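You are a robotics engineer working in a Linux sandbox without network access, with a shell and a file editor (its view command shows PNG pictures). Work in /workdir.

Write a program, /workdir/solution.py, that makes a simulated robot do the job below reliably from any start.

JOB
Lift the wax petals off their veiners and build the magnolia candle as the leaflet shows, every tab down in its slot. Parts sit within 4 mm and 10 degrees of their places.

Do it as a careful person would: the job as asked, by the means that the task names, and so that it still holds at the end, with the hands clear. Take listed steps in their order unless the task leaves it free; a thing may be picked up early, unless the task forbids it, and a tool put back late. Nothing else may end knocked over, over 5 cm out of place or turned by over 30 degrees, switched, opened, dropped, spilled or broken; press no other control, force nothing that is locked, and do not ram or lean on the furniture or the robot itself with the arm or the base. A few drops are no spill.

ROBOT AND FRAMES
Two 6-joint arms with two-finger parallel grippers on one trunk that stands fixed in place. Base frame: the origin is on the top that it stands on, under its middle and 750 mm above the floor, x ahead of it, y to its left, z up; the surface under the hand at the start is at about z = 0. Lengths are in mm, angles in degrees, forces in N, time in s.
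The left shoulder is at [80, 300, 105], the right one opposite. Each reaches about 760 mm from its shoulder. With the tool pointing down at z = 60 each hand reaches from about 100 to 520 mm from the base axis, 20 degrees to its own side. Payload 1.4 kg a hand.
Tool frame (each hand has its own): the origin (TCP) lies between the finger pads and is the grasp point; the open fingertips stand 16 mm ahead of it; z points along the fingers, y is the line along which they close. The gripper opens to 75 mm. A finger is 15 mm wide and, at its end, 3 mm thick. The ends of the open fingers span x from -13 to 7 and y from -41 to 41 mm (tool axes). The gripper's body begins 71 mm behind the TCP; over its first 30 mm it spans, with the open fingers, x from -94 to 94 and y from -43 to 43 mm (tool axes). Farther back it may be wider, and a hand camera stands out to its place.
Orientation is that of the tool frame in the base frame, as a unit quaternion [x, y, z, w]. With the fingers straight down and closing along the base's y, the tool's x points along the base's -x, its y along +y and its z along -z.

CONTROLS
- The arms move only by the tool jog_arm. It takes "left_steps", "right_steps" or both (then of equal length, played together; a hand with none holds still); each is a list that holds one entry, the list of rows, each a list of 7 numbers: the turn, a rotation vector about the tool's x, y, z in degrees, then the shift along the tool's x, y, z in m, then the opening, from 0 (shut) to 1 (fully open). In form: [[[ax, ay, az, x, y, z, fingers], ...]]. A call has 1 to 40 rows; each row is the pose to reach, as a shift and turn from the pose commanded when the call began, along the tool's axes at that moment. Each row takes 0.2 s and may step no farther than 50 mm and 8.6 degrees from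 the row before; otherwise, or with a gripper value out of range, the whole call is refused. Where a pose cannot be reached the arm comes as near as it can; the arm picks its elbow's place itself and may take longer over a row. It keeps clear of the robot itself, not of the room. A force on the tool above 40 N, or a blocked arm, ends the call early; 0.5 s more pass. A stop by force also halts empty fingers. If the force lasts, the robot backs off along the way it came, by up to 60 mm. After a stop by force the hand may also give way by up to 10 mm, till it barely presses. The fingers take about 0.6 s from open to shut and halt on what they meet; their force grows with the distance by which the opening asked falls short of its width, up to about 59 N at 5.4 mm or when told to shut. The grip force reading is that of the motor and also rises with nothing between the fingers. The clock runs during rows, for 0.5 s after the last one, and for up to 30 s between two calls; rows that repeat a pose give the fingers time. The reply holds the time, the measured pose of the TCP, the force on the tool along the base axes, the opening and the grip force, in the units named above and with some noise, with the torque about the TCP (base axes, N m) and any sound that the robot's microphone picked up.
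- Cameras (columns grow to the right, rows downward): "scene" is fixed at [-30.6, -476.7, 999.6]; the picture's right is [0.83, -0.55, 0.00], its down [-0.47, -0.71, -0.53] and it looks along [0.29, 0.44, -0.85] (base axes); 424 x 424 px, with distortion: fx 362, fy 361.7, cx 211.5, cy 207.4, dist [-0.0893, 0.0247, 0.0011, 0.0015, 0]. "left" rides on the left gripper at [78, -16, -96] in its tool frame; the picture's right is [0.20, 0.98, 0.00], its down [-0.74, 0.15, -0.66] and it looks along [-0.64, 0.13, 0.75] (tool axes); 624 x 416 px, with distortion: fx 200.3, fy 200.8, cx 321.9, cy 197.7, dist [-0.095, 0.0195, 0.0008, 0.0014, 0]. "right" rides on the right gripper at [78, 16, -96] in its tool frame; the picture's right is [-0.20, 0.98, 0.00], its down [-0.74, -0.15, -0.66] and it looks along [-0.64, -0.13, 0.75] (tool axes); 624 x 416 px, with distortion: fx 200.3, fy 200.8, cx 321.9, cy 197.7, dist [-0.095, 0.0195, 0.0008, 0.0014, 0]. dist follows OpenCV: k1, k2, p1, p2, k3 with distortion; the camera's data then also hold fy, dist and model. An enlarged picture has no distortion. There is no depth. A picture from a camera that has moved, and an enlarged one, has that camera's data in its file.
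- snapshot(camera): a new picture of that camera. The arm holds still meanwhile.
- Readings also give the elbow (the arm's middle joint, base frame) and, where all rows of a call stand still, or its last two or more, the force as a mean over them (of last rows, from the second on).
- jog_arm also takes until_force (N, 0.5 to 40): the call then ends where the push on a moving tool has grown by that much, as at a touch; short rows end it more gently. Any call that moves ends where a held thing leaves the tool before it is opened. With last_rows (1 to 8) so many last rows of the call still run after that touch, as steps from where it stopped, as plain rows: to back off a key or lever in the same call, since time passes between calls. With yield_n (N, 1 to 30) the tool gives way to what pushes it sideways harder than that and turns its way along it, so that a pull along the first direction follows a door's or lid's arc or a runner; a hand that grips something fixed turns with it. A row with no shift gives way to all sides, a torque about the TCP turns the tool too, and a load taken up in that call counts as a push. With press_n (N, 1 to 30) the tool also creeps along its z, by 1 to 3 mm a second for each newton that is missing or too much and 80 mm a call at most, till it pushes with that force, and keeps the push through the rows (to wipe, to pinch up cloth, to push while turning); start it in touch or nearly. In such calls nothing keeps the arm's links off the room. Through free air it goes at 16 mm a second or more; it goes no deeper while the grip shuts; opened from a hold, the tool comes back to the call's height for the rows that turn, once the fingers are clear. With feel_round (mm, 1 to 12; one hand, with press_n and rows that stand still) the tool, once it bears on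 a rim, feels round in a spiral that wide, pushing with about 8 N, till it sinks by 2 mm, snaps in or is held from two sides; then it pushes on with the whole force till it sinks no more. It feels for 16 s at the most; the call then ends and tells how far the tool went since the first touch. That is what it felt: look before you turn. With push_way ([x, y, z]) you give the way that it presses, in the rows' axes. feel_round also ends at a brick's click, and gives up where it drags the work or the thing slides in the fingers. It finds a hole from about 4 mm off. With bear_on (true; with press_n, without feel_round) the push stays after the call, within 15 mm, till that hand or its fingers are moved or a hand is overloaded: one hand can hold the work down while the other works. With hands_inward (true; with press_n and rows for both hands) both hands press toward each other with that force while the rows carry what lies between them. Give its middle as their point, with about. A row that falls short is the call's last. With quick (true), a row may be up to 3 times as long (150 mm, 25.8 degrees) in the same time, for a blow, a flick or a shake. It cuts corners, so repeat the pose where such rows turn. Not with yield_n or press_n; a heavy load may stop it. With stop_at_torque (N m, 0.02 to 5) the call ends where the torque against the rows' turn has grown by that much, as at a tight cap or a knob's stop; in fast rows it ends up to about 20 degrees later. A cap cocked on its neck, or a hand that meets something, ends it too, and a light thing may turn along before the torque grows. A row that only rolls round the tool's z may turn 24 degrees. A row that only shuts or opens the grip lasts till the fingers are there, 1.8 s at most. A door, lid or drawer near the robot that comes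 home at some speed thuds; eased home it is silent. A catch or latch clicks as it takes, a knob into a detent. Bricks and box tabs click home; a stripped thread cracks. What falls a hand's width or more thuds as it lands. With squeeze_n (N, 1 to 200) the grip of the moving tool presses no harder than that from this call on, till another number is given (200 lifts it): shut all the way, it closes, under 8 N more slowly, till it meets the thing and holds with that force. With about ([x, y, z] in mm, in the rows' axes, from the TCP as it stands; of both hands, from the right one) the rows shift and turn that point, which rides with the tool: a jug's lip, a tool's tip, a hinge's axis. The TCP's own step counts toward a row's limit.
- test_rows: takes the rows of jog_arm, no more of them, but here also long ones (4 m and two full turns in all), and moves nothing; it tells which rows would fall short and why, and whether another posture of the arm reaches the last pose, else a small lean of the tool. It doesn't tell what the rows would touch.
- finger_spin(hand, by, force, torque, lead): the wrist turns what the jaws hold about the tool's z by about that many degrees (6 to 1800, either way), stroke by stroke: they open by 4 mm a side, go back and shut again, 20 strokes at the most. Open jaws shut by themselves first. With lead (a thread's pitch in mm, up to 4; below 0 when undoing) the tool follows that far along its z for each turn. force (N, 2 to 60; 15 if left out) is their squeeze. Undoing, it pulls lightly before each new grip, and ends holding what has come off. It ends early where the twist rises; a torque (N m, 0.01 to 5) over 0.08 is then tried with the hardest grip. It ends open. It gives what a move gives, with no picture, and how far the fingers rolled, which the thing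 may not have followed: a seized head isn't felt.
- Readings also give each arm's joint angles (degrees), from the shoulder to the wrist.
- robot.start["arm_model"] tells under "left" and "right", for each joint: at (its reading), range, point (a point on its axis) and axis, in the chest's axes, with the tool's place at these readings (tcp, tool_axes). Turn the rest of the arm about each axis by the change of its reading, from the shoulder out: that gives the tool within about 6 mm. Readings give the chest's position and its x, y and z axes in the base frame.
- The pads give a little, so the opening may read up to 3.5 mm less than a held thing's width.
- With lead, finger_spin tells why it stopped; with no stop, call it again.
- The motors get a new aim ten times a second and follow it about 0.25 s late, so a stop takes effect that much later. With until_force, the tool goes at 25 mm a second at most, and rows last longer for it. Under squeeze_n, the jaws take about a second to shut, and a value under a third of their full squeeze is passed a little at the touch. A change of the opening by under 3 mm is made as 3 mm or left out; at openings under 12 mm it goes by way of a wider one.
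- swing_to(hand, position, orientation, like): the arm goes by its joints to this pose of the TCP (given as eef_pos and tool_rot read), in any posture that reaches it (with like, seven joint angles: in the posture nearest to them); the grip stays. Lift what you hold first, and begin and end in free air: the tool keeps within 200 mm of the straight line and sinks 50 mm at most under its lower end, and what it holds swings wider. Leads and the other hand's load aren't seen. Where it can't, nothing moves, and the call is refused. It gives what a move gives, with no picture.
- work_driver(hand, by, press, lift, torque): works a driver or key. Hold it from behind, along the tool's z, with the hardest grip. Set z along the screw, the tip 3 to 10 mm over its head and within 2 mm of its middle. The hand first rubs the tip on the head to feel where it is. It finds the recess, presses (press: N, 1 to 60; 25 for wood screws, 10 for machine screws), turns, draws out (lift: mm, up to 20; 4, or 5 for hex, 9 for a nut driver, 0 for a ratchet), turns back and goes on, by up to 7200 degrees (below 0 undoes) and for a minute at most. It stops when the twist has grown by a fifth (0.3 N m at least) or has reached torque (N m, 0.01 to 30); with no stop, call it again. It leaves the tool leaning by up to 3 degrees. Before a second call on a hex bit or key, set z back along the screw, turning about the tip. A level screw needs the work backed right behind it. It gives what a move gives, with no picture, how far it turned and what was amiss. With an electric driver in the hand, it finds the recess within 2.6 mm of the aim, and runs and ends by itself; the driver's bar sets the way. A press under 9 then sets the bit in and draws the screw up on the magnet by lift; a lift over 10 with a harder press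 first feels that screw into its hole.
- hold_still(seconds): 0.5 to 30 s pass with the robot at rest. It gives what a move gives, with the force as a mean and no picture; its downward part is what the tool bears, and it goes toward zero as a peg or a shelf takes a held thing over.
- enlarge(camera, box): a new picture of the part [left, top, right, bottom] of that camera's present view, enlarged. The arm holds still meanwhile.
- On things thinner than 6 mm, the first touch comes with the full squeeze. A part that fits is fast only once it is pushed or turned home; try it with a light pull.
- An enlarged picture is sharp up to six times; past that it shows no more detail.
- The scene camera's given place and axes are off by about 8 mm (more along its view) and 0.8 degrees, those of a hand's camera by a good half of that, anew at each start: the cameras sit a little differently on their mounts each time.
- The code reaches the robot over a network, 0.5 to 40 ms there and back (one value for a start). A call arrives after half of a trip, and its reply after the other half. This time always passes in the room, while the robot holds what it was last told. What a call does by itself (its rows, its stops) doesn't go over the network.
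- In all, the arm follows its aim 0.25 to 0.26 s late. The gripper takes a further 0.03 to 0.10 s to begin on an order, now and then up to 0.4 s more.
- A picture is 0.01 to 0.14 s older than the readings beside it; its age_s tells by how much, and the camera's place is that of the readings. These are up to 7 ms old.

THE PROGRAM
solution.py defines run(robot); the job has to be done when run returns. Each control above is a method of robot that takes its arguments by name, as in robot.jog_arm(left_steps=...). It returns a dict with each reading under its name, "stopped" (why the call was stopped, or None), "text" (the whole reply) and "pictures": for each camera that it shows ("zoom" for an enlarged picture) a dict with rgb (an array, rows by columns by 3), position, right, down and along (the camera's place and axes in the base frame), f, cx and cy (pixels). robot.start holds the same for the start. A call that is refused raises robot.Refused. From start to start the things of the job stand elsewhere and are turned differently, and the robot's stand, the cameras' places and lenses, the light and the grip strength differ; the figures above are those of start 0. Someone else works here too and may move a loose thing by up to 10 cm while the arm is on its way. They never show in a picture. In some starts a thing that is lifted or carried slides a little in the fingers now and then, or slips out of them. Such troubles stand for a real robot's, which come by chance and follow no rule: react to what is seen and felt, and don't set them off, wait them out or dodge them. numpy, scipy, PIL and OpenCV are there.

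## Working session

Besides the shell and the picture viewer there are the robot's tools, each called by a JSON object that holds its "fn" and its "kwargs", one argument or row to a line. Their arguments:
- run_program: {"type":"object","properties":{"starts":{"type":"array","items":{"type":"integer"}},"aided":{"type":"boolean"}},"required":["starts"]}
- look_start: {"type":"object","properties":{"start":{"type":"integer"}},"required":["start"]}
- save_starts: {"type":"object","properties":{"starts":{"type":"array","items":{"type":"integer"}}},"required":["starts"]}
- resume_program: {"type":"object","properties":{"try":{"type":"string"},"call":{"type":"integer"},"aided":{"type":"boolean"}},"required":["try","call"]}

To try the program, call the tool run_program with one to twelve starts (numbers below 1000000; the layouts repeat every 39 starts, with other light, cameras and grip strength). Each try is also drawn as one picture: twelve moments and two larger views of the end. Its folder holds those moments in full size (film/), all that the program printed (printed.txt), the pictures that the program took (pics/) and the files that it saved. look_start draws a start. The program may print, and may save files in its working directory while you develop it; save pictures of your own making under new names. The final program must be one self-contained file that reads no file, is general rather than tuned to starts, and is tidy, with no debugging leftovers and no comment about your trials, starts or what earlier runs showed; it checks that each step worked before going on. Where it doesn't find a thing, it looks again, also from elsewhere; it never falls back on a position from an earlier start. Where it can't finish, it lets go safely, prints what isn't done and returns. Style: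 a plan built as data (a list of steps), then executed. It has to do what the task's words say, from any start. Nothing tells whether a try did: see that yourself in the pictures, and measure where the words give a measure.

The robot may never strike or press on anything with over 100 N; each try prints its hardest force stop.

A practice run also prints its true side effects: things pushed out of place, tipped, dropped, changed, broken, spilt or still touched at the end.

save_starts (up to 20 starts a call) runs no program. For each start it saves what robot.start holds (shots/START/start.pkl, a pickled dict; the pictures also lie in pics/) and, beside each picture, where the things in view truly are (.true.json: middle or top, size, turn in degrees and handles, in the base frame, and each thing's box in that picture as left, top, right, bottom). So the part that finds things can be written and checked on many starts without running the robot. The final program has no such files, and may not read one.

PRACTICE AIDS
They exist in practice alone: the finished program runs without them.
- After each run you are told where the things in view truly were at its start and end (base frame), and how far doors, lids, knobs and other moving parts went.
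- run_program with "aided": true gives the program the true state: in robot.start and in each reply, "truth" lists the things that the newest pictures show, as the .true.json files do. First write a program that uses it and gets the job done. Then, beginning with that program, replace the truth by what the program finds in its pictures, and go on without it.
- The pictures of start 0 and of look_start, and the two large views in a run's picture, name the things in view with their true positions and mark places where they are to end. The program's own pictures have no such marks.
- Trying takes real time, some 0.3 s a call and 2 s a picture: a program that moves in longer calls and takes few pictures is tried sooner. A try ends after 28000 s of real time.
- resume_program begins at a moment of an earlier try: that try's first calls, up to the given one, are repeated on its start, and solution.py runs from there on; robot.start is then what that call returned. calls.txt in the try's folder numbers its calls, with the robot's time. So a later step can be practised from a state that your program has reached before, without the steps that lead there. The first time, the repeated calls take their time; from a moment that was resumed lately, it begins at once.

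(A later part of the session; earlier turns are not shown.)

```bash
cd /workdir && ls parts && wc -l parts/* && cat build.sh && cat parts/a_geometry.py parts/b_arm.py
```

```text
a_geometry.py
b_arm.py
c_room.py
d_shapes.py
e_vision.py
f_finding.py
g_planning.py
h_workshop.py
i_building.py
   104 parts/a_geometry.py
   218 parts/b_arm.py
   196 parts/c_room.py
   170 parts/d_shapes.py
   157 parts/e_vision.py
   235 parts/f_finding.py
   324 parts/g_planning.py
   288 parts/h_workshop.py
   584 parts/i_building.py
  2276 total
#!/bin/bash
cd /workdir; cat parts/*.py > lib.py
if [ "$1" == "final" ]; then cp lib.py solution.py; elif [ "$1" == "dev" ]; then cat lib.py exp/harness.py > solution.py; fi
"""Builds the magnolia candle: white petals, then the heart, then pink petals.

The hand cameras fit shape models to the outlines that they see. That calibrates the arms on
the flower base, finds the parts, and measures each held part against its slot before it goes in.
Lengths are in mm and angles in degrees; a pose is a 4 x 4 matrix, a twist is (radians, mm).
"""
import functools
import itertools
from dataclasses import dataclass, replace

import cv2
import numpy as np
from scipy.interpolate import CubicSpline
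from scipy.ndimage import gaussian_filter1d
from scipy.optimize import least_squares
from scipy.spatial.transform import Rotation

cv2.setNumThreads(1)


class Setback(Exception):
    """A step went wrong in a way that a fresh look and another try may mend."""


# ---------------------------------------------------------------- geometry

DOWN = np.diag([-1.0, 1.0, -1.0])
UP = np.array([0.0, 0.0, 1.0])


def rot(axis, degrees):
    angle = np.radians(np.asarray(degrees, float))
    i = "xyz".index(axis)
    j, k = (i + 1) % 3, (i + 2) % 3
    R = np.zeros(angle.shape + (3, 3))
    R[..., i, i] = 1
    R[..., j, j] = R[..., k, k] = np.cos(angle)
    R[..., k, j] = np.sin(angle)
    R[..., j, k] = -R[..., k, j]
    return R


def pose(R=np.eye(3), at=(0, 0, 0)):
    at = np.asarray(at, float)
    T = np.zeros(np.broadcast_shapes(R.shape[:-2], at.shape[:-1]) + (4, 4))
    T[..., :3, :3], T[..., :3, 3], T[..., 3, 3] = R, at, 1
    return T


def inv(T):
    R = np.swapaxes(T[..., :3, :3], -1, -2)
    return pose(R, -(R @ T[..., :3, 3:])[..., 0])


def apply(T, points):
    """Maps one point or a list of points through one pose or a stack of poses."""
    points = np.asarray(points, float)
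    if points.ndim == 1:
        return T[..., :3, :3] @ points + T[..., :3, 3]
    return points @ np.swapaxes(T[..., :3, :3], -1, -2) + T[..., None, :3, 3]


def raised(T, height):
    return pose(at=np.multiply.outer(height, UP)) @ T


def from_twist(twist):
    return pose(Rotation.from_rotvec(twist[..., :3]).as_matrix(), twist[..., 3:])


def to_twist(T):
    return np.concatenate([Rotation.from_matrix(T[..., :3, :3]).as_rotvec(), T[..., :3, 3]], -1)


def adjoint(T):
    """Carries a twist from the frame T to the frame in which T is given."""
    R = T[:3, :3]
    return np.block([[R, np.zeros((3, 3))], [np.cross(T[:3, 3], R.T).T, R]])


def spread(degrees, mm):
    """Covariance of a twist, from its standard deviations."""
    return np.diag(np.r_[np.radians(degrees) * np.ones(3), mm * np.ones(3)] ** 2)


def norm(v):
    return np.linalg.norm(v, axis=-1)


def unit(v):
    return v / np.maximum(norm(v), 1e-9)[..., None]


def angle_between(a, b):
    return np.degrees(np.arccos(np.clip((unit(a) * unit(b)).sum(-1), -1, 1)))


def heading(T):
    return np.degrees(np.arctan2(T[..., 1, 0], T[..., 0, 0]))


def grid(*axes):
    """All combinations of the given values, one row each."""
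    return np.stack(np.meshgrid(*axes, indexing="ij"), -1).reshape(-1, len(axes)).astype(float)


# ---------------------------------------------------------------- arms

SIDES = {"left": 1.0, "right": -1.0}
UPPER_ARM, FOREARM, WRIST = 264.0, np.array([245.0, 0, 60]), 74.0
WRIST_TO_TCP = np.array([44.0, 0, 166.3])
JOINT_LOW = np.array([-140.0, -60, 2, -88, -75, -118])
JOINT_HIGH = np.array([140.0, 118, 170, 88, 75, 118])
FULL_OPENING = 75.0
JOINT_SCATTER = 0.12        # how far friction lets a joint stop from where it was sent
JOINT_SETS = np.array(list(itertools.product([False, True], repeat=6)))


def chain(side, q):
    """Elbow, wrist and tool pose at the joint angles q."""
    R = rot("z", q[..., 0])
    shoulder = [60, 300 * side, 105] + R @ [20, 0, 0]
    R = R @ rot("y", q[..., 1])
    elbow = shoulder + R @ [0, 0, UPPER_ARM]
    R = R @ rot("y", q[..., 2] - 90)
    wrist = elbow + R @ FOREARM
    R = R @ rot("y", q[..., 3] - 90)
    wrist = wrist - R @ [0, 0, WRIST]
    R = R @ rot("x", q[..., 4]) @ DOWN @ rot("z", q[..., 5])
    return elbow, wrist, pose(R, wrist + R @ WRIST_TO_TCP)


def forward(side, q):
    return chain(side, q)[2]


def inverse(side, T):
    """Joint angles for the tool pose T; NaN where it is out of reach."""
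    x, y, z = np.moveaxis(apply(T, -WRIST_TO_TCP) - [60, 300 * side, 105], -1, 0)
    yaw = np.arctan2(y, x)
    Q = rot("z", -np.degrees(yaw)) @ T[..., :3, :3] @ DOWN
    lean = np.arctan2(Q[..., 0, 2], Q[..., 2, 2])
    out, up = np.hypot(x, y) - 20 + WRIST * np.sin(lean), z + WRIST * np.cos(lean)
    forearm = norm(FOREARM)
    cosine = (out ** 2 + up ** 2 - UPPER_ARM ** 2 - forearm ** 2) / (2 * UPPER_ARM * forearm)
    bend = np.arccos(np.where(abs(cosine) <= 1, cosine, np.nan))
    lift = np.arctan2(out, up) - np.arctan2(forearm * np.sin(bend), UPPER_ARM + forearm * cosine)
    elbow = bend + np.arctan2(FOREARM[2], FOREARM[0])
    return np.degrees(np.stack([yaw, lift, elbow, lean + np.pi - lift - elbow,
                                np.arcsin(np.clip(-Q[..., 1, 2], -1, 1)),
                                -np.arctan2(Q[..., 1, 0], Q[..., 1, 1])], -1))


def margin(q):
    """Degrees left before the nearest joint limit."""
    return np.nan_to_num(np.minimum(q - JOINT_LOW, JOINT_HIGH - q).min(-1), nan=-99.0)


def camera_pose(data):
    return pose(np.c_[data["right"], data["down"], data["along"]], data["position"])


class Arm:
    """One arm. Joint angles are as the motors read them, poses are calibrated."""

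    def __init__(self, robot, name):
        self.robot, self.name, self.side = robot, name, SIDES[name]
        self.offsets, self.mount_error = np.zeros(6), np.zeros(6)
        self.band_bias, self.balance = np.zeros((2, 6)), np.ones(3, np.float32)
        self.opening = FULL_OPENING
        self.read(robot.start)
        self.command, self.in_step, self.too_close = self.q, False, False
        self.lens = robot.start["pictures"][name]
        self.nominal_mount = inv(forward(self.side, self.q)) @ camera_pose(self.lens)

    def read(self, reply):
        s, j = self.side, reply[self.name + "_joint angles"]
        q = np.array([-s * j[0], j[1], j[3], j[4], s * (j[5] - 90), -s * j[6]])
        tcp = forward(s, q)[:3, 3]
        J = (forward(s, q + 0.01 * np.eye(6))[:, :3, 3] - tcp) / 0.01
        self.q = q + J @ np.linalg.solve(J.T @ J + 4 * np.eye(3), reply[self.name + "_eef_pos"] - tcp)
        self.width = reply[self.name + "_gripper_width"]

    @property
    def mount(self):
        return self.nominal_mount @ from_twist(self.mount_error)

    def tool(self, q=None):
        return forward(self.side, (self.q if q is None else q) + self.offsets)

    def solve(self, T):
        return inverse(self.side, T) - self.offsets

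    def band(self, q, direction):
        """How far the command must lead each joint for it to move against its friction."""
        reach = norm(chain(self.side, q)[1][..., :2] - [60, 300 * self.side])
        half = np.zeros_like(q) + [0.36, 0, 0.75, 0.7, 0.65, 0.58]
        half[..., 1] = np.clip(0.1 + 0.0026 * reach, 0.5, 1.5)
        bias = self.band_bias
        return direction * (half + (bias[0] - bias[1]) / 2) + bias.mean(0)

    def synchronise(self):
        """Makes the robot's commanded pose known: the pose where the arm stands. If it can't, the next move will."""
        T, s = forward(self.side, self.q), self.side
        q = self.command = self.q
        try:
            self.read(self.robot.swing_to(
                hand=self.name, position=T[:3, 3].tolist(),
                orientation=Rotation.from_matrix(T[:3, :3]).as_quat().tolist(),
                like=[float(a) for a in (-s * q[0], q[1], 0, q[2], q[3], 90 + s * q[4], -s * q[5])]))
            self.in_step = True
        except self.robot.Refused:
            self.in_step = False
            self.read(self.robot.hold_still(seconds=0.5))

    def as_rows(self, commands):
        twists = to_twist(inv(forward(self.side, self.command)) @ forward(self.side, commands))
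        turns = np.degrees(twists[:, :3])
        for before, turn in zip(turns, turns[1:]):      # goes on past half a turn
            turn -= 360 * unit(turn) * (norm(turn - before) > 180)
        rows = np.c_[turns, twists[:, 3:] / 1000, np.full(len(turns), self.opening / FULL_OPENING)]
        return {self.name + "_steps": [rows.tolist()]}

    def can_follow(self, waypoints):
        """Asks the robot, which keeps clear of itself, whether it would go all the way through these waypoints."""
        legs = [np.linspace(a, b, int(self.steps(a, b, 20, 6)) + 2) for a, b in zip([self.q, *waypoints], waypoints)]
        path = np.concatenate([leg + self.band(leg, np.sign(leg[-1] - leg[0])) for leg in legs])
        path = np.clip(path[np.linspace(0, len(path) - 1, 40).astype(int)], JOINT_LOW + 0.5, JOINT_HIGH - 0.5)
        try:
            return "would meet" not in self.robot.test_rows(**self.as_rows(path))["text"]
        except self.robot.Refused:
            return True

    def send(self, commands, **options):
        """Plays joint commands as rows; raises Setback if the robot didn't follow them all."""
        rows = []
        for a, b in zip([self.command, *commands], commands):
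            parts = int(self.steps(a, b, 44, 8.0) + 1)
            rows += list(np.linspace(a, b, parts + 1)[1:])
        for first in range(0, len(rows), 21):
            chunk = np.array(rows[first:first + 21])
            try:
                reply = self.robot.jog_arm(**self.as_rows(chunk), **options)
            except self.robot.Refused as refusal:
                self.synchronise()
                raise Setback(f"a move was refused: {refusal}")
            self.read(reply)
            self.command, self.too_close = chunk[-1], "robot's body" in reply["text"]
            if reply["stopped"] or "short by" in reply["text"]:
                self.synchronise()
                raise Setback(f"the {self.name} arm stopped short: {reply['stopped']}")

    def steps(self, a, b, mm, degrees):
        """Length of the joint move from a to b, in steps of at most the given size."""
        T = forward(self.side, np.linspace(a, b, 5))
        twists = to_twist(inv(T[:-1]) @ T[1:])
        return 4 * max(norm(twists[:, 3:]).max() / mm, np.degrees(norm(twists[:, :3])).max() / degrees)

    def follow(self, waypoints, pace=36.0, rest=2, **options):
        """Moves through joint waypoints at up to pace mm a row, leading each joint by its friction."""
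        start, commands, direction = self.q, [], np.zeros(6)
        for a, b in zip([start, *waypoints], waypoints):
            direction = np.where(abs(b - a) > 0.02, np.sign(b - a), direction)
            parts = int(self.steps(a, b, pace, min(7.0, pace / 2.5)) + 1)
            path = np.linspace(a, b, parts + 1)[1 if commands else 0:]
            commands += list(path + self.band(path, direction))
        self.send(commands + commands[-1:] * rest, **options)
        moved = (direction != 0) & (abs(self.q - start) > 0.08) & (rest > 0)
        lag = np.clip(self.command - self.q - self.band(self.q, direction), -0.3, 0.3)
        self.band_bias[0] += 0.35 * lag * (moved & (direction > 0))
        self.band_bias[1] += 0.35 * lag * (moved & (direction < 0))
        self.band_bias = np.clip(self.band_bias, -0.5, 0.5)
        if not self.in_step:
            self.synchronise()

    def rates(self, frame):
        """Turn and shift of a frame that rides on the tool, per degree of each joint, in base axes."""
        here, moved = self.tool() @ frame, self.tool(self.q + 0.01 * np.eye(6)) @ frame
        turns = Rotation.from_matrix(moved[:, :3, :3] @ here[:3, :3].T).as_rotvec(degrees=True)
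        return np.c_[turns, moved[:, :3, 3] - here[:3, 3]].T / 0.01

    def miss(self, frame, goal):
        """Turn (degrees) and shift that would bring a frame on the tool to its goal."""
        here = self.tool() @ frame
        turn = Rotation.from_matrix(goal[:3, :3] @ here[:3, :3].T).as_rotvec(degrees=True)
        return np.r_[turn, goal[:3, 3] - here[:3, 3]]

    def correction(self, frame, goal, tolerance):
        """The joint move that best mends the miss, given that every joint that moves adds scatter."""
        J, miss = self.rates(frame) / tolerance[:, None], self.miss(frame, goal) / tolerance
        sets = J * JOINT_SETS[:, None, :]
        moves = np.linalg.pinv(sets) @ miss
        moves = np.clip(self.q + moves, JOINT_LOW + 1.5, JOINT_HIGH - 1.5) - self.q
        cost = norm(moves @ J.T - miss) ** 2 + JOINT_SCATTER ** 2 * (sets ** 2).sum((1, 2))
        best = cost[1:].argmin() + 1
        return moves[best] * JOINT_SETS[best]

    def settle(self, frame, goal, tolerance, tries=6):
        """Nudges a frame on the tool to within tolerance (turns, then shifts) of its goal."""
        tolerance, shove = np.asarray(tolerance, float), np.zeros(6)
        for _ in range(tries):
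            if (abs(self.miss(frame, goal)) <= tolerance).all():
                return
            before, move = self.q, self.correction(frame, goal, tolerance)
            self.follow([before + move + np.sign(move) * (shove - 0.04) * (abs(move) > 0.04)], pace=6, rest=1)
            shove = np.where((abs(move) > 0.02) & (abs(self.q - before) < 0.04), shove + 0.1, 0)
            self.expect(frame, goal, 6)

    def expect(self, frame, goal, mm):
        if norm(self.miss(frame, goal)[3:]) > mm:
            raise Setback(f"something is in the {self.name} hand's way")

    def move(self, frame, goal, pace=8):
        """A short move that takes a frame on the tool to its goal."""
        q = self.solve(goal @ inv(frame))
        if margin(q) < -1.5:
            raise Setback(f"the {self.name} arm can't reach that pose")
        self.follow([np.clip(q, JOINT_LOW + 1.2, JOINT_HIGH - 1.2)], pace, rest=1)

    def set_fingers(self, opening, **options):
        self.opening = float(np.clip(opening, 0, FULL_OPENING))
        self.send([self.q + self.band(self.q, 0)] * 6, **options)
```

```bash
cd /workdir && cat parts/c_room.py parts/d_shapes.py
```

```text
# ---------------------------------------------------------------- room

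# A finger's cross-sections in the tool frame: z, x of its back and front, y of its inner and outer face.
FINGER = np.array([[15.2, -4.75, 5.7, 0.15, 2.8], [13.7, -6.06, 6.75, 0.09, 3.0], [4, -14.9, 6.7, 0.07, 4.8],
                   [-3, -20.9, 6.7, 0.24, 6.06], [-10, -27.3, 6.5, 0.73, 7.35], [-20, -36.3, 6.7, 1.33, 10.8],
                   [-32, -47.2, 6.7, 2.06, 15.95], [-42, -71, 6.7, 2, 21], [-50, -92, 6.7, 2, 25],
                   [-68, -94, 6.7, 2, 27]])
CELL, CORNER, CELLS = 4.0, np.array([-160.0, -900.0]), (240, 450)
CELL_CENTRES = np.float32(CORNER + CELL * (grid(*map(np.arange, CELLS)) + 0.5)).reshape(*CELLS, 2)
LEVELS = (1.0, 9, 17, 24, 47, 60, 75, 100)      # what reaches over 24 may have a thin tip as high as a veiner's
TALL = 1000.0
SHOVES = np.concatenate([mm * rot("z", np.arange(0, 360, 30))[:, :, 0] for mm in (30, 60)])
ROBOT_BODY = (((60, 300), 45, 150), ((60, -300), 45, 150), ((0, 0), 42, 80), ((-60, 0), 55, TALL))


def finger_points(opening):
    points = []
    for z, back, front, _, thickness in FINGER[:7]:
        across = np.linspace(back, front, int((front - back) / 10) + 2)
        outer = opening / 2 + thickness
        points += [grid(across, [-outer, outer], [z]), grid(across[[0, -1]], [-opening / 2, opening / 2], [z])]
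    return np.concatenate(points)


def palm_points(side, opening):
    outer = opening / 2 + 26
    return np.concatenate([
        grid([-45, -20, 6], [-outer, outer], [-42]),
        grid([-59], [5 - outer, 22 - outer, outer - 22, outer - 5], [-37]),
        grid([-75], [-outer, 22 - outer, outer - 22, outer], [-43]),
        grid([-94], np.linspace(-outer, outer, 8), [-50, -72]),
        grid([-50, 10], np.linspace(-1, 1, 5) * max(outer, 43), [-70]),
        grid([-75, -15], [-25, 25], [-110, -150]),
        grid([84], [-16 * side - 12, -16 * side + 12], [-92]),
        grid([68, 101], [-16 * side - 12, -16 * side + 12], [-108]),
        grid([20, 45], [-10 * side], [-115])])


def arm_points(side, q):
    """Points round the elbow, the wrist and the wrist's motor."""
    elbow, wrist, _ = chain(side, q)
    R = rot("z", q[..., 0]) @ rot("y", q[..., 1:4].sum(-1) - 180)
    ring = grid([-35, 35], [-35, 35], [0])
    return np.concatenate([elbow[..., None, :] + ring, wrist[..., None, :] + ring,
                           apply(pose(R, wrist), grid([100], [-28, 28], [-35, 70]))], -2)


def from_segment(points, a, b):
    along = np.subtract(b, a)
    share = np.clip(((points - a) * along).sum(-1) / (along ** 2).sum(-1), 0, 1)
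    return norm(points - a - share[..., None] * along)


def body_room(side, q, opening):
    """How far the hand stays from what the robot keeps it off: base plates, shoulders, the mast and the upper arm."""
    elbow, _, T = chain(side, q)
    near = norm(abs(T[:, None, :2, 3]) - [[60, 300], [0, 0]]).min(-1) < 260
    points = apply(T[near], np.r_[finger_points(opening)[:16:3], palm_points(side, opening)])
    shoulder = [60, 300 * side, 105] + rot("z", q[near, :1]) @ [20, 0, 0]
    mirrored, room = np.where([0, 1, 0], abs(points), points), np.full(len(q), 60.0)
    room[near] = np.min([(abs(mirrored - [60, 300, 0]) - [38, 111, 60]).max(-1),
                         from_segment(mirrored, (60, 300, 0), (60, 300, 105)) - 56,
                         from_segment(points, (5, 0, 0), (5, 0, 67)) - 37,
                         from_segment(points, (5, 0, 67), (-154, 0, 500)) - 22,
                         from_segment(points, shoulder, elbow[near, None]) - 40], (0, 2))
    return room


def cells(points):
    index = ((points[..., :2] - CORNER) * (1 / CELL)).astype(int)
    return np.clip(index[..., 0], 0, CELLS[0] - 1), np.clip(index[..., 1], 0, CELLS[1] - 1)


def disc(point, radius):
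    x, y = CELL_CENTRES[:, :1, 0] - point[0], CELL_CENTRES[:1, :, 1] - point[1]
    return x ** 2 + y ** 2 < radius ** 2


def widened(heights, mm):
    size = 2 * round(mm / CELL) + 1
    return cv2.dilate(heights, cv2.getStructuringElement(cv2.MORPH_ELLIPSE, (size, size)))


def open_room(heights):
    """Distance from each cell to the nearest that isn't bare table."""
    return cv2.distanceTransform(np.uint8(heights == 0), cv2.DIST_L2, 5) * CELL


class Room:
    """Heights of what stands on the table: a place is free from where bare table shows through it."""

    def __init__(self):
        x, y = np.moveaxis(CELL_CENTRES, -1, 0)
        # Only the air between and above the hands' home places is taken as free unseen.
        self.unseen = np.where((abs(y) < 430) & (x < 560), np.maximum(95, 1.5 * (x - 440)), TALL).astype(np.float32)
        self.seen = np.full(CELLS, TALL, np.float32)

    def carve(self, picture, bare):
        for level in LEVELS:
            index = np.nonzero(self.seen > level)
            points = np.c_[CELL_CENTRES[index], np.full(len(index[0]), level)]
            free = picture.lookup(bare, points) > 0
            self.seen[index[0][free], index[1][free]] = level if level > LEVELS[0] else 0

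    def heights(self):
        heights = np.minimum(self.seen, self.unseen)
        for foot, radius, height in ROBOT_BODY:
            heights[disc(foot, radius)] = height
        return heights


class Obstacles:
    """A height map made ready for checking one arm's postures against it."""

    def __init__(self, arm, heights):
        self.arm, self.heights = arm, heights
        self.tight, self.medium, self.wide = (widened(heights, mm) for mm in (4, 8, 20))
        self.walls = np.where(disc((60, 300 * arm.side), 100), 0, self.medium)

    @staticmethod
    def above(heights, points):
        return (points[..., 2] - heights[cells(points)]).min(-1)

    def hand_room(self, q, opening, finger_map, palm_map):
        arm = self.arm
        T = arm.tool(q)
        palm = np.minimum(self.above(palm_map, apply(T, palm_points(arm.side, opening))),
                          self.above(self.walls, arm_points(arm.side, q + arm.offsets)) - 35)
        return self.above(finger_map, apply(T, finger_points(opening))), palm

    def in_transit(self, q, opening, load=None, narrow=False, off_body=12):
        """Air under the lowest point of the hand and its load, with a wide berth as a rule."""
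        heights = self.tight if narrow else self.wide
        air = np.minimum(*self.hand_room(q, opening, heights, heights))
        air[body_room(self.arm.side, q, opening) < off_body] = -TALL
        if load is None:
            return air
        return np.minimum(air, self.above(heights, apply(self.arm.tool(q), load)))

    def lifted(self, q, height, load=None):
        """Postures that take the hand straight up from q, leaning outward about its lowest point where they must."""
        arm, path = self.arm, []
        T, leans = arm.tool(q), np.arange(0, 50, 1.5)
        points = apply(T, [[0, 0, FINGER[0, 0]]] if load is None else load)
        pivot = points[points[:, 2].argmin()]
        swung = pose(rot("z", q[0]) @ rot("y", -leans) @ rot("z", -q[0]), pivot) @ pose(at=-pivot) @ T
        for rise in np.linspace(0, height, int(height / 20) + 2)[1:] if height > 0 else []:
            options = arm.solve(raised(swung, rise))
            fits = margin(options) > min(2.0, margin(q))
            if not fits.any():
                break
            path.append(options[fits.argmax()])
        return path

    def stepped_out(self, q, opening):
        """The posture itself or, close to the robot's body, one with the hand shifted well clear of it."""
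        arm = self.arm
        options = arm.solve(pose(at=SHOVES) @ arm.tool(q))
        options = np.r_[[q], options[margin(options) > 2]]
        return options[body_room(arm.side, options, opening).clip(max=35).argmax()]

    def route(self, goal, opening, load=None):
        """Waypoints from the present posture to goal: up, across and down, as low as is safe; None if there are none."""
        arm = self.arm
        points = np.concatenate([finger_points(opening), palm_points(arm.side, opening)]
                                + ([] if load is None else [load]))
        lowest = [apply(arm.tool(q), points)[:, 2].min() for q in (arm.q, goal)]
        for narrow, folded, level in itertools.product((False, True), (False, True), (48, 70, 95, 120, 150, 190)):
            up, down = (self.lifted(q, level - low, load) for q, low in zip((arm.q, goal), lowest))
            ends = np.array([([arm.q] + up)[-1], ([goal] + down)[-1]])
            across = [ends[0], *(self.stepped_out(q, opening) for q in ends), ends[1]]
            if folded:
                across[2:2] = [np.r_[q[0], -8, 75, 80, 0, q[5]] for q in across[1:3]]
            path = np.concatenate([np.linspace(a, b, int(arm.steps(a, b, 12, 4)) + 2)
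                                   for a, b in zip(across, across[1:])])
            off_body = np.clip(body_room(arm.side, ends, opening).min() - 2, -3 if narrow else 12, 12)
            air = self.in_transit(path, opening, load, narrow, off_body)
            leaving = narrow * min(8, (air > 12).argmax())
            if air[leaving:].min() > 12:
                return up + across[1:-1] + down[::-1] + [goal]
        return None

    def viewpoints(self, target, distances, opening, load=None):
        """Safe postures that show the target clear of the hand, and the camera's place in each."""
        arm = self.arm
        yaw, lean, side = grid(np.arange(-180, 180, 20), np.arange(-10, 60, 12), np.arange(-48, 49, 12)).T
        bearing = np.degrees(np.arctan2(target[1] - 300 * arm.side, target[0] - 60))
        R = rot("z", bearing) @ rot("y", -lean) @ rot("x", side) @ DOWN @ rot("z", yaw)
        sights = unit(np.array([[0, -0.3, 1], [-0.4, -0.4, 1], [0.4, -0.4, 1], [0, -0.6, 1]]))
        spots = apply(arm.mount, np.concatenate([d * sights for d in distances]))
        q = arm.solve(pose(R[:, None], target - spots @ R.transpose(0, 2, 1)).reshape(-1, 4, 4))
        q = q[(margin(q) > 4) & (abs(q[:, 0]) < 110)]
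        q = q[self.in_transit(q, opening, load) > 20]
        return q, (arm.tool(q) @ arm.mount)[:, :3, 3]


# ---------------------------------------------------------------- shapes

class Mesh:
    """Closed tubes, each given as a stack of rings. Its tint is the colour mix in which it stands out."""

    def __init__(self, tubes, tint=(0, 0, 0), roughness=0.12):
        self.tint, self.roughness, faces, first = np.array(tint, float), roughness, [], 0
        self.vertices = np.concatenate([rings.reshape(-1, 3) for rings in tubes])
        for rings in tubes:
            index = first + np.arange(rings[..., 0].size).reshape(rings.shape[:2])
            turned, j = np.roll(index, -1, 1), np.arange(rings.shape[1] // 2 - 1)
            walls = np.stack([index[:-1], turned[:-1], turned[1:], index[1:]], -1).reshape(-1, 4)
            cap = np.c_[j, j + 1, -2 - j, -1 - j]
            quads = np.r_[walls, index[0][cap][:, ::-1], index[-1][cap]]
            triangles = np.r_[quads[:, :3], quads[:, [0, 2, 3]]]
            outward = np.linalg.det(self.vertices[triangles]).sum() > 0
            faces.append(triangles if outward else triangles[:, ::-1])
            first += index.size
        self.faces = np.concatenate(faces)
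        a, b, c = self.vertices[self.faces.T]
        self.normals = np.cross(b - a, c - a)
        self.levels = (self.normals * a).sum(1)
        self.edges = np.stack([self.faces, np.roll(self.faces, -1, 1)], -1).reshape(-1, 2)
        pairs = np.lexsort(np.sort(self.edges, 1).T).reshape(-1, 2)
        self.neighbours = np.zeros(len(self.edges), int)
        self.neighbours[pairs] = pairs[:, ::-1] // 3

    def facing(self, eye):
        return self.normals @ eye > self.levels

    def outline(self, eye):
        """Points of the outline seen from eye, its directions there, and the tint of each."""
        front = self.facing(eye)
        start, end = self.vertices[self.edges[np.repeat(front, 3) & ~front[self.neighbours]].T]
        seen_length = np.cumsum(norm(np.cross(end - start, unit(start - eye))))
        share = np.interp(np.arange(0.7, seen_length[-1], OUTLINE_STEP), np.r_[0, seen_length],
                          np.arange(len(start) + 1))
        k = share.astype(int)
        way = (end - start)[k]
        return start[k] + (share - k)[:, None] * way, unit(way), np.tile(self.tint, (len(k), 1))


def round_rings(profile, sides=24):
    circle = rot("z", np.arange(sides) * 360 / sides)[:, :, 0]
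    return np.array([radius * circle + height * UP for radius, height in profile])


def box_rings(sections):
    """Rings from sections given as x from, x to, y from, y to, z."""
    return np.array([[[a, c, z], [b, c, z], [b, d, z], [a, d, z]] for a, b, c, d, z in sections], float)


OUTLINE_STEP = 1.5
BLADE_KNOTS = np.array([0, .07, .15, .25, .35, .45, .55, .65, .75, .83, .9, .95, .985, 1])
BLADE_RINGS = np.r_[0, .035, .07, .11, np.arange(.15, .86, .05), .88, .91, .935, .955, .972, .985, .995]


def blade_rings(length, leans, root, half_widths, cups, across=9):
    """A blade that rises from its root along z and leans toward x, its rims cupped inward."""
    along = np.linspace(0, 1, 201)
    lean = np.radians(CubicSpline(np.linspace(0, 1, len(leans)), leans)(along))
    heading = np.c_[np.sin(lean), 0 * lean, np.cos(lean)]
    spine = [root[0], 0, root[1]] + (np.cumsum(heading, 0) - (heading + heading[0]) / 2) * length / 200
    pick = np.round(BLADE_RINGS * 200).astype(int)
    inward = np.cross(heading[pick], [0, 1, 0])[:, None]
    width, cup = (CubicSpline(-np.sqrt(1 - BLADE_KNOTS), np.r_[values, 0])(-np.sqrt(1 - BLADE_RINGS))[:, None, None]
                  for values in (half_widths, cups))
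    v = np.linspace(-1, 1, across)[:, None]
    middle = spine[pick, None] + inward * cup * v ** 2 + width * v * [0, 1, 0]
    return np.concatenate([middle + 1.45 * inward, (middle - 1.45 * inward)[:, ::-1]], 1)


def tab_rings(length, half_thickness, half_width):
    x, y = half_thickness, half_width
    return box_rings([(-x, x, 1 - y, y - 1, -length), (-x, x, -y, y, 2 - length),
                      (-x, x, -y, y, -length / 2), (-x, x, -y, y, 0)])


@dataclass(eq=False, repr=False)
class Kind:
    """A sort of part. Its origin is at the top of its tab, and z points up when it is seated."""
    name: str
    body: np.ndarray
    tab: np.ndarray
    tint: tuple
    rest_tilts: tuple           # how it tilts about y on the table: as a rule, then when it is overturned
    other_attitudes: list       # (tilt, roll) in which it may be found where something props it
    seated_lean: float          # how far it leans outward in its slot
    roughness: float = 0.12     # how far its real outline strays from this model

    def __post_init__(self):
        self.mesh = Mesh([self.body, self.tab], self.tint, self.roughness)
        self.crown = Mesh([self.body], self.tint, self.roughness)
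        self.whole = [(self.mesh, np.eye(4))]
        self.middle = (self.body.max((0, 1)) + self.body.min((0, 1))) / 2
        self.inner = (self.body[:, ::3] + self.body.mean(1, keepdims=True)).reshape(-1, 3) / 2
        self.foot = self.tab[0].mean(0)
        rings = np.concatenate([np.linspace(a, b, int(norm(b - a).max() / 4) + 1, endpoint=False)
                                for a, b in zip(self.body, self.body[1:])] + [self.body[-1:]])
        self.skin = np.r_[rings, (rings + np.roll(rings, 1, 1)) / 2].reshape(-1, 3)
        R = rot("y", self.rest_tilts[0])
        self.usual_height = R[2] @ self.middle - (self.mesh.vertices @ R[2]).min()


WHITE = Kind(
    "white petal",
    blade_rings(length=69.4, leans=(40.97, 62.56, 65.09, 46.09), root=(-0.94, -1.12),
                half_widths=(3.54, 10.41, 15.43, 20.67, 24.61, 27.12, 28.15, 27.79, 25.74, 22.57, 18.13, 13.27, 7.29),
                cups=(-0.27, 1.14, 2.52, 3.6, 5.55, 7.68, 8.02, 7.04, 6.63, 5.44, 3.4, 1.56, 0.3)),
    tab_rings(13.54, 1.82, 5.0), tint=(1, -0.8, 0), rest_tilts=(39.4, -152), seated_lean=4.2,
    other_attitudes=[(2, 0), (20, 0), (55, 0), (30, -30), (30, 30), (15, -50), (15, 50),
                     (-130, 0), (-170, 0), (-150, -30), (-150, 30)])
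PINK = Kind(
    "pink petal",
    blade_rings(length=59.77, leans=(10.99, 39.61, 43.67, 25.72), root=(-1.25, -2.76),
                half_widths=(5.21, 5.46, 7.63, 11.45, 15.31, 18.38, 20.01, 19.94, 18.47, 16.17, 12.94, 9.46, 5.11),
                cups=(-1.01, -0.18, -0.04, 0, 0.96, 3.15, 4.24, 3.58, 3.66, 3.28, 1.99, 0.79, 0.15)),
    tab_rings(12.6, 1.76, 5.0), tint=(0.7, -1, 0.4), rest_tilts=(59.8, -119, -132), seated_lean=4.2,
    other_attitudes=[(2, 0), (40, 0), (75, 0), (50, -30), (50, 30), (-110, 0), (-150, 0), (-130, -30), (-130, 30)])
HEART = Kind(
    "heart", round_rings([(9.47, 0), (10.94, 5.87), (10.94, 25.05), (6.47, 31.1)]),
    round_rings([(4.9, -12.9), (5.9, -11.9), (5.9, 0)]), tint=(0.8, 0, -0.8), rest_tilts=(0, 90), seated_lean=0,
    other_attitudes=[(30, 0), (60, 0), (115, 0)], roughness=0.3)

OUTER_SLOTS = [pose(rot("z", a), rot("z", a) @ [32, 0, 28]) for a in range(36, 360, 72)]
INNER_SLOTS = [pose(rot("z", a), rot("z", a) @ [18, 0, 36]) for a in range(0, 360, 72)]
FIFTHS = pose(rot("z", np.arange(0, 360, 72)))
CENTRE_HOLE = pose(at=(0, 0, 36))
SLOT_HALF_SIZE, CHAMFER = np.array([2.22, 5.32, 0]), 1.22


class FlowerBase(Mesh):
    """The base, known by the mouths of its slots and the rims of its lower tier and its dish."""

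    def __init__(self):
        super().__init__([round_rings([(62, 0), (62, 12), (40, 13), (39, 27), (24, 27), (23, 35)])])
        mouth = [(n, u) for n in ([1, 0, 0], [-1, 0, 0]) for u in (-.7, -.35, 0, .35, .7)]
        mouth += [(n, u) for n in ([0, 1, 0], [0, -1, 0]) for u in (-.4, .4)]
        normals = np.array([n for n, _ in mouth], float)
        points = SLOT_HALF_SIZE * (normals + np.cross(UP, normals) * [[u] for _, u in mouth]) - CHAMFER * UP
        slots = np.array(OUTER_SLOTS + INNER_SLOTS)
        self.mouths = apply(slots, points).reshape(-1, 3)
        self.mouth_normals = (normals @ slots[:, :3, :3].transpose(0, 2, 1)).reshape(-1, 3)

    def outline(self, eye):
        sight, out = unit(eye - self.mouths), rot("z", np.arange(0, 360, 4))[:, :, 0]
        clear = ((UP - self.mouth_normals) * sight).sum(1) > 0.42
        edges = [(self.mouths, self.mouth_normals, clear, (0, -0.6, 0))]
        for radius, height, fillet, tint in ((40.12, 28, 1.3, (0, 1, -1)), (62, 14, 2.2, (-1, 1.5, -1))):
            centres = out * (radius - fillet) + (height - fillet) * UP
            sight = unit(eye - centres)
            lean = (sight * out).sum(1, keepdims=True)
            sign = 1 if radius < 50 else -1
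            edges.append((centres + fillet * unit(out * sight[:, 2:] - lean * UP), out, lean[:, 0] < -0.05,
                          sign * np.array(tint)))
        edges.append((out * 40.12 + 14 * UP, out, out @ eye - 40.12 > 0.1 * norm(eye), (0, 1, -1)))
        return (np.concatenate([points[seen] for points, _, seen, _ in edges]),
                np.concatenate([np.cross(UP, normals[seen]) for _, normals, seen, _ in edges]),
                np.concatenate([np.tile(tint, (seen.sum(), 1)) for _, _, seen, tint in edges]))


BASE = FlowerBase()


def finger_mesh(width, sections=FINGER):
    rings = np.array([[[a, c, z], [b - 0.7, c, z], [b, c + 0.7, z], [b, d - 0.7, z], [b - 0.7, d, z], [a, d, z]]
                      for z, a, b, c, d in sections]) + [0, width / 2, 0]
    return Mesh([rings, rings * [1, -1, 1]], (0, -1, 0))
```

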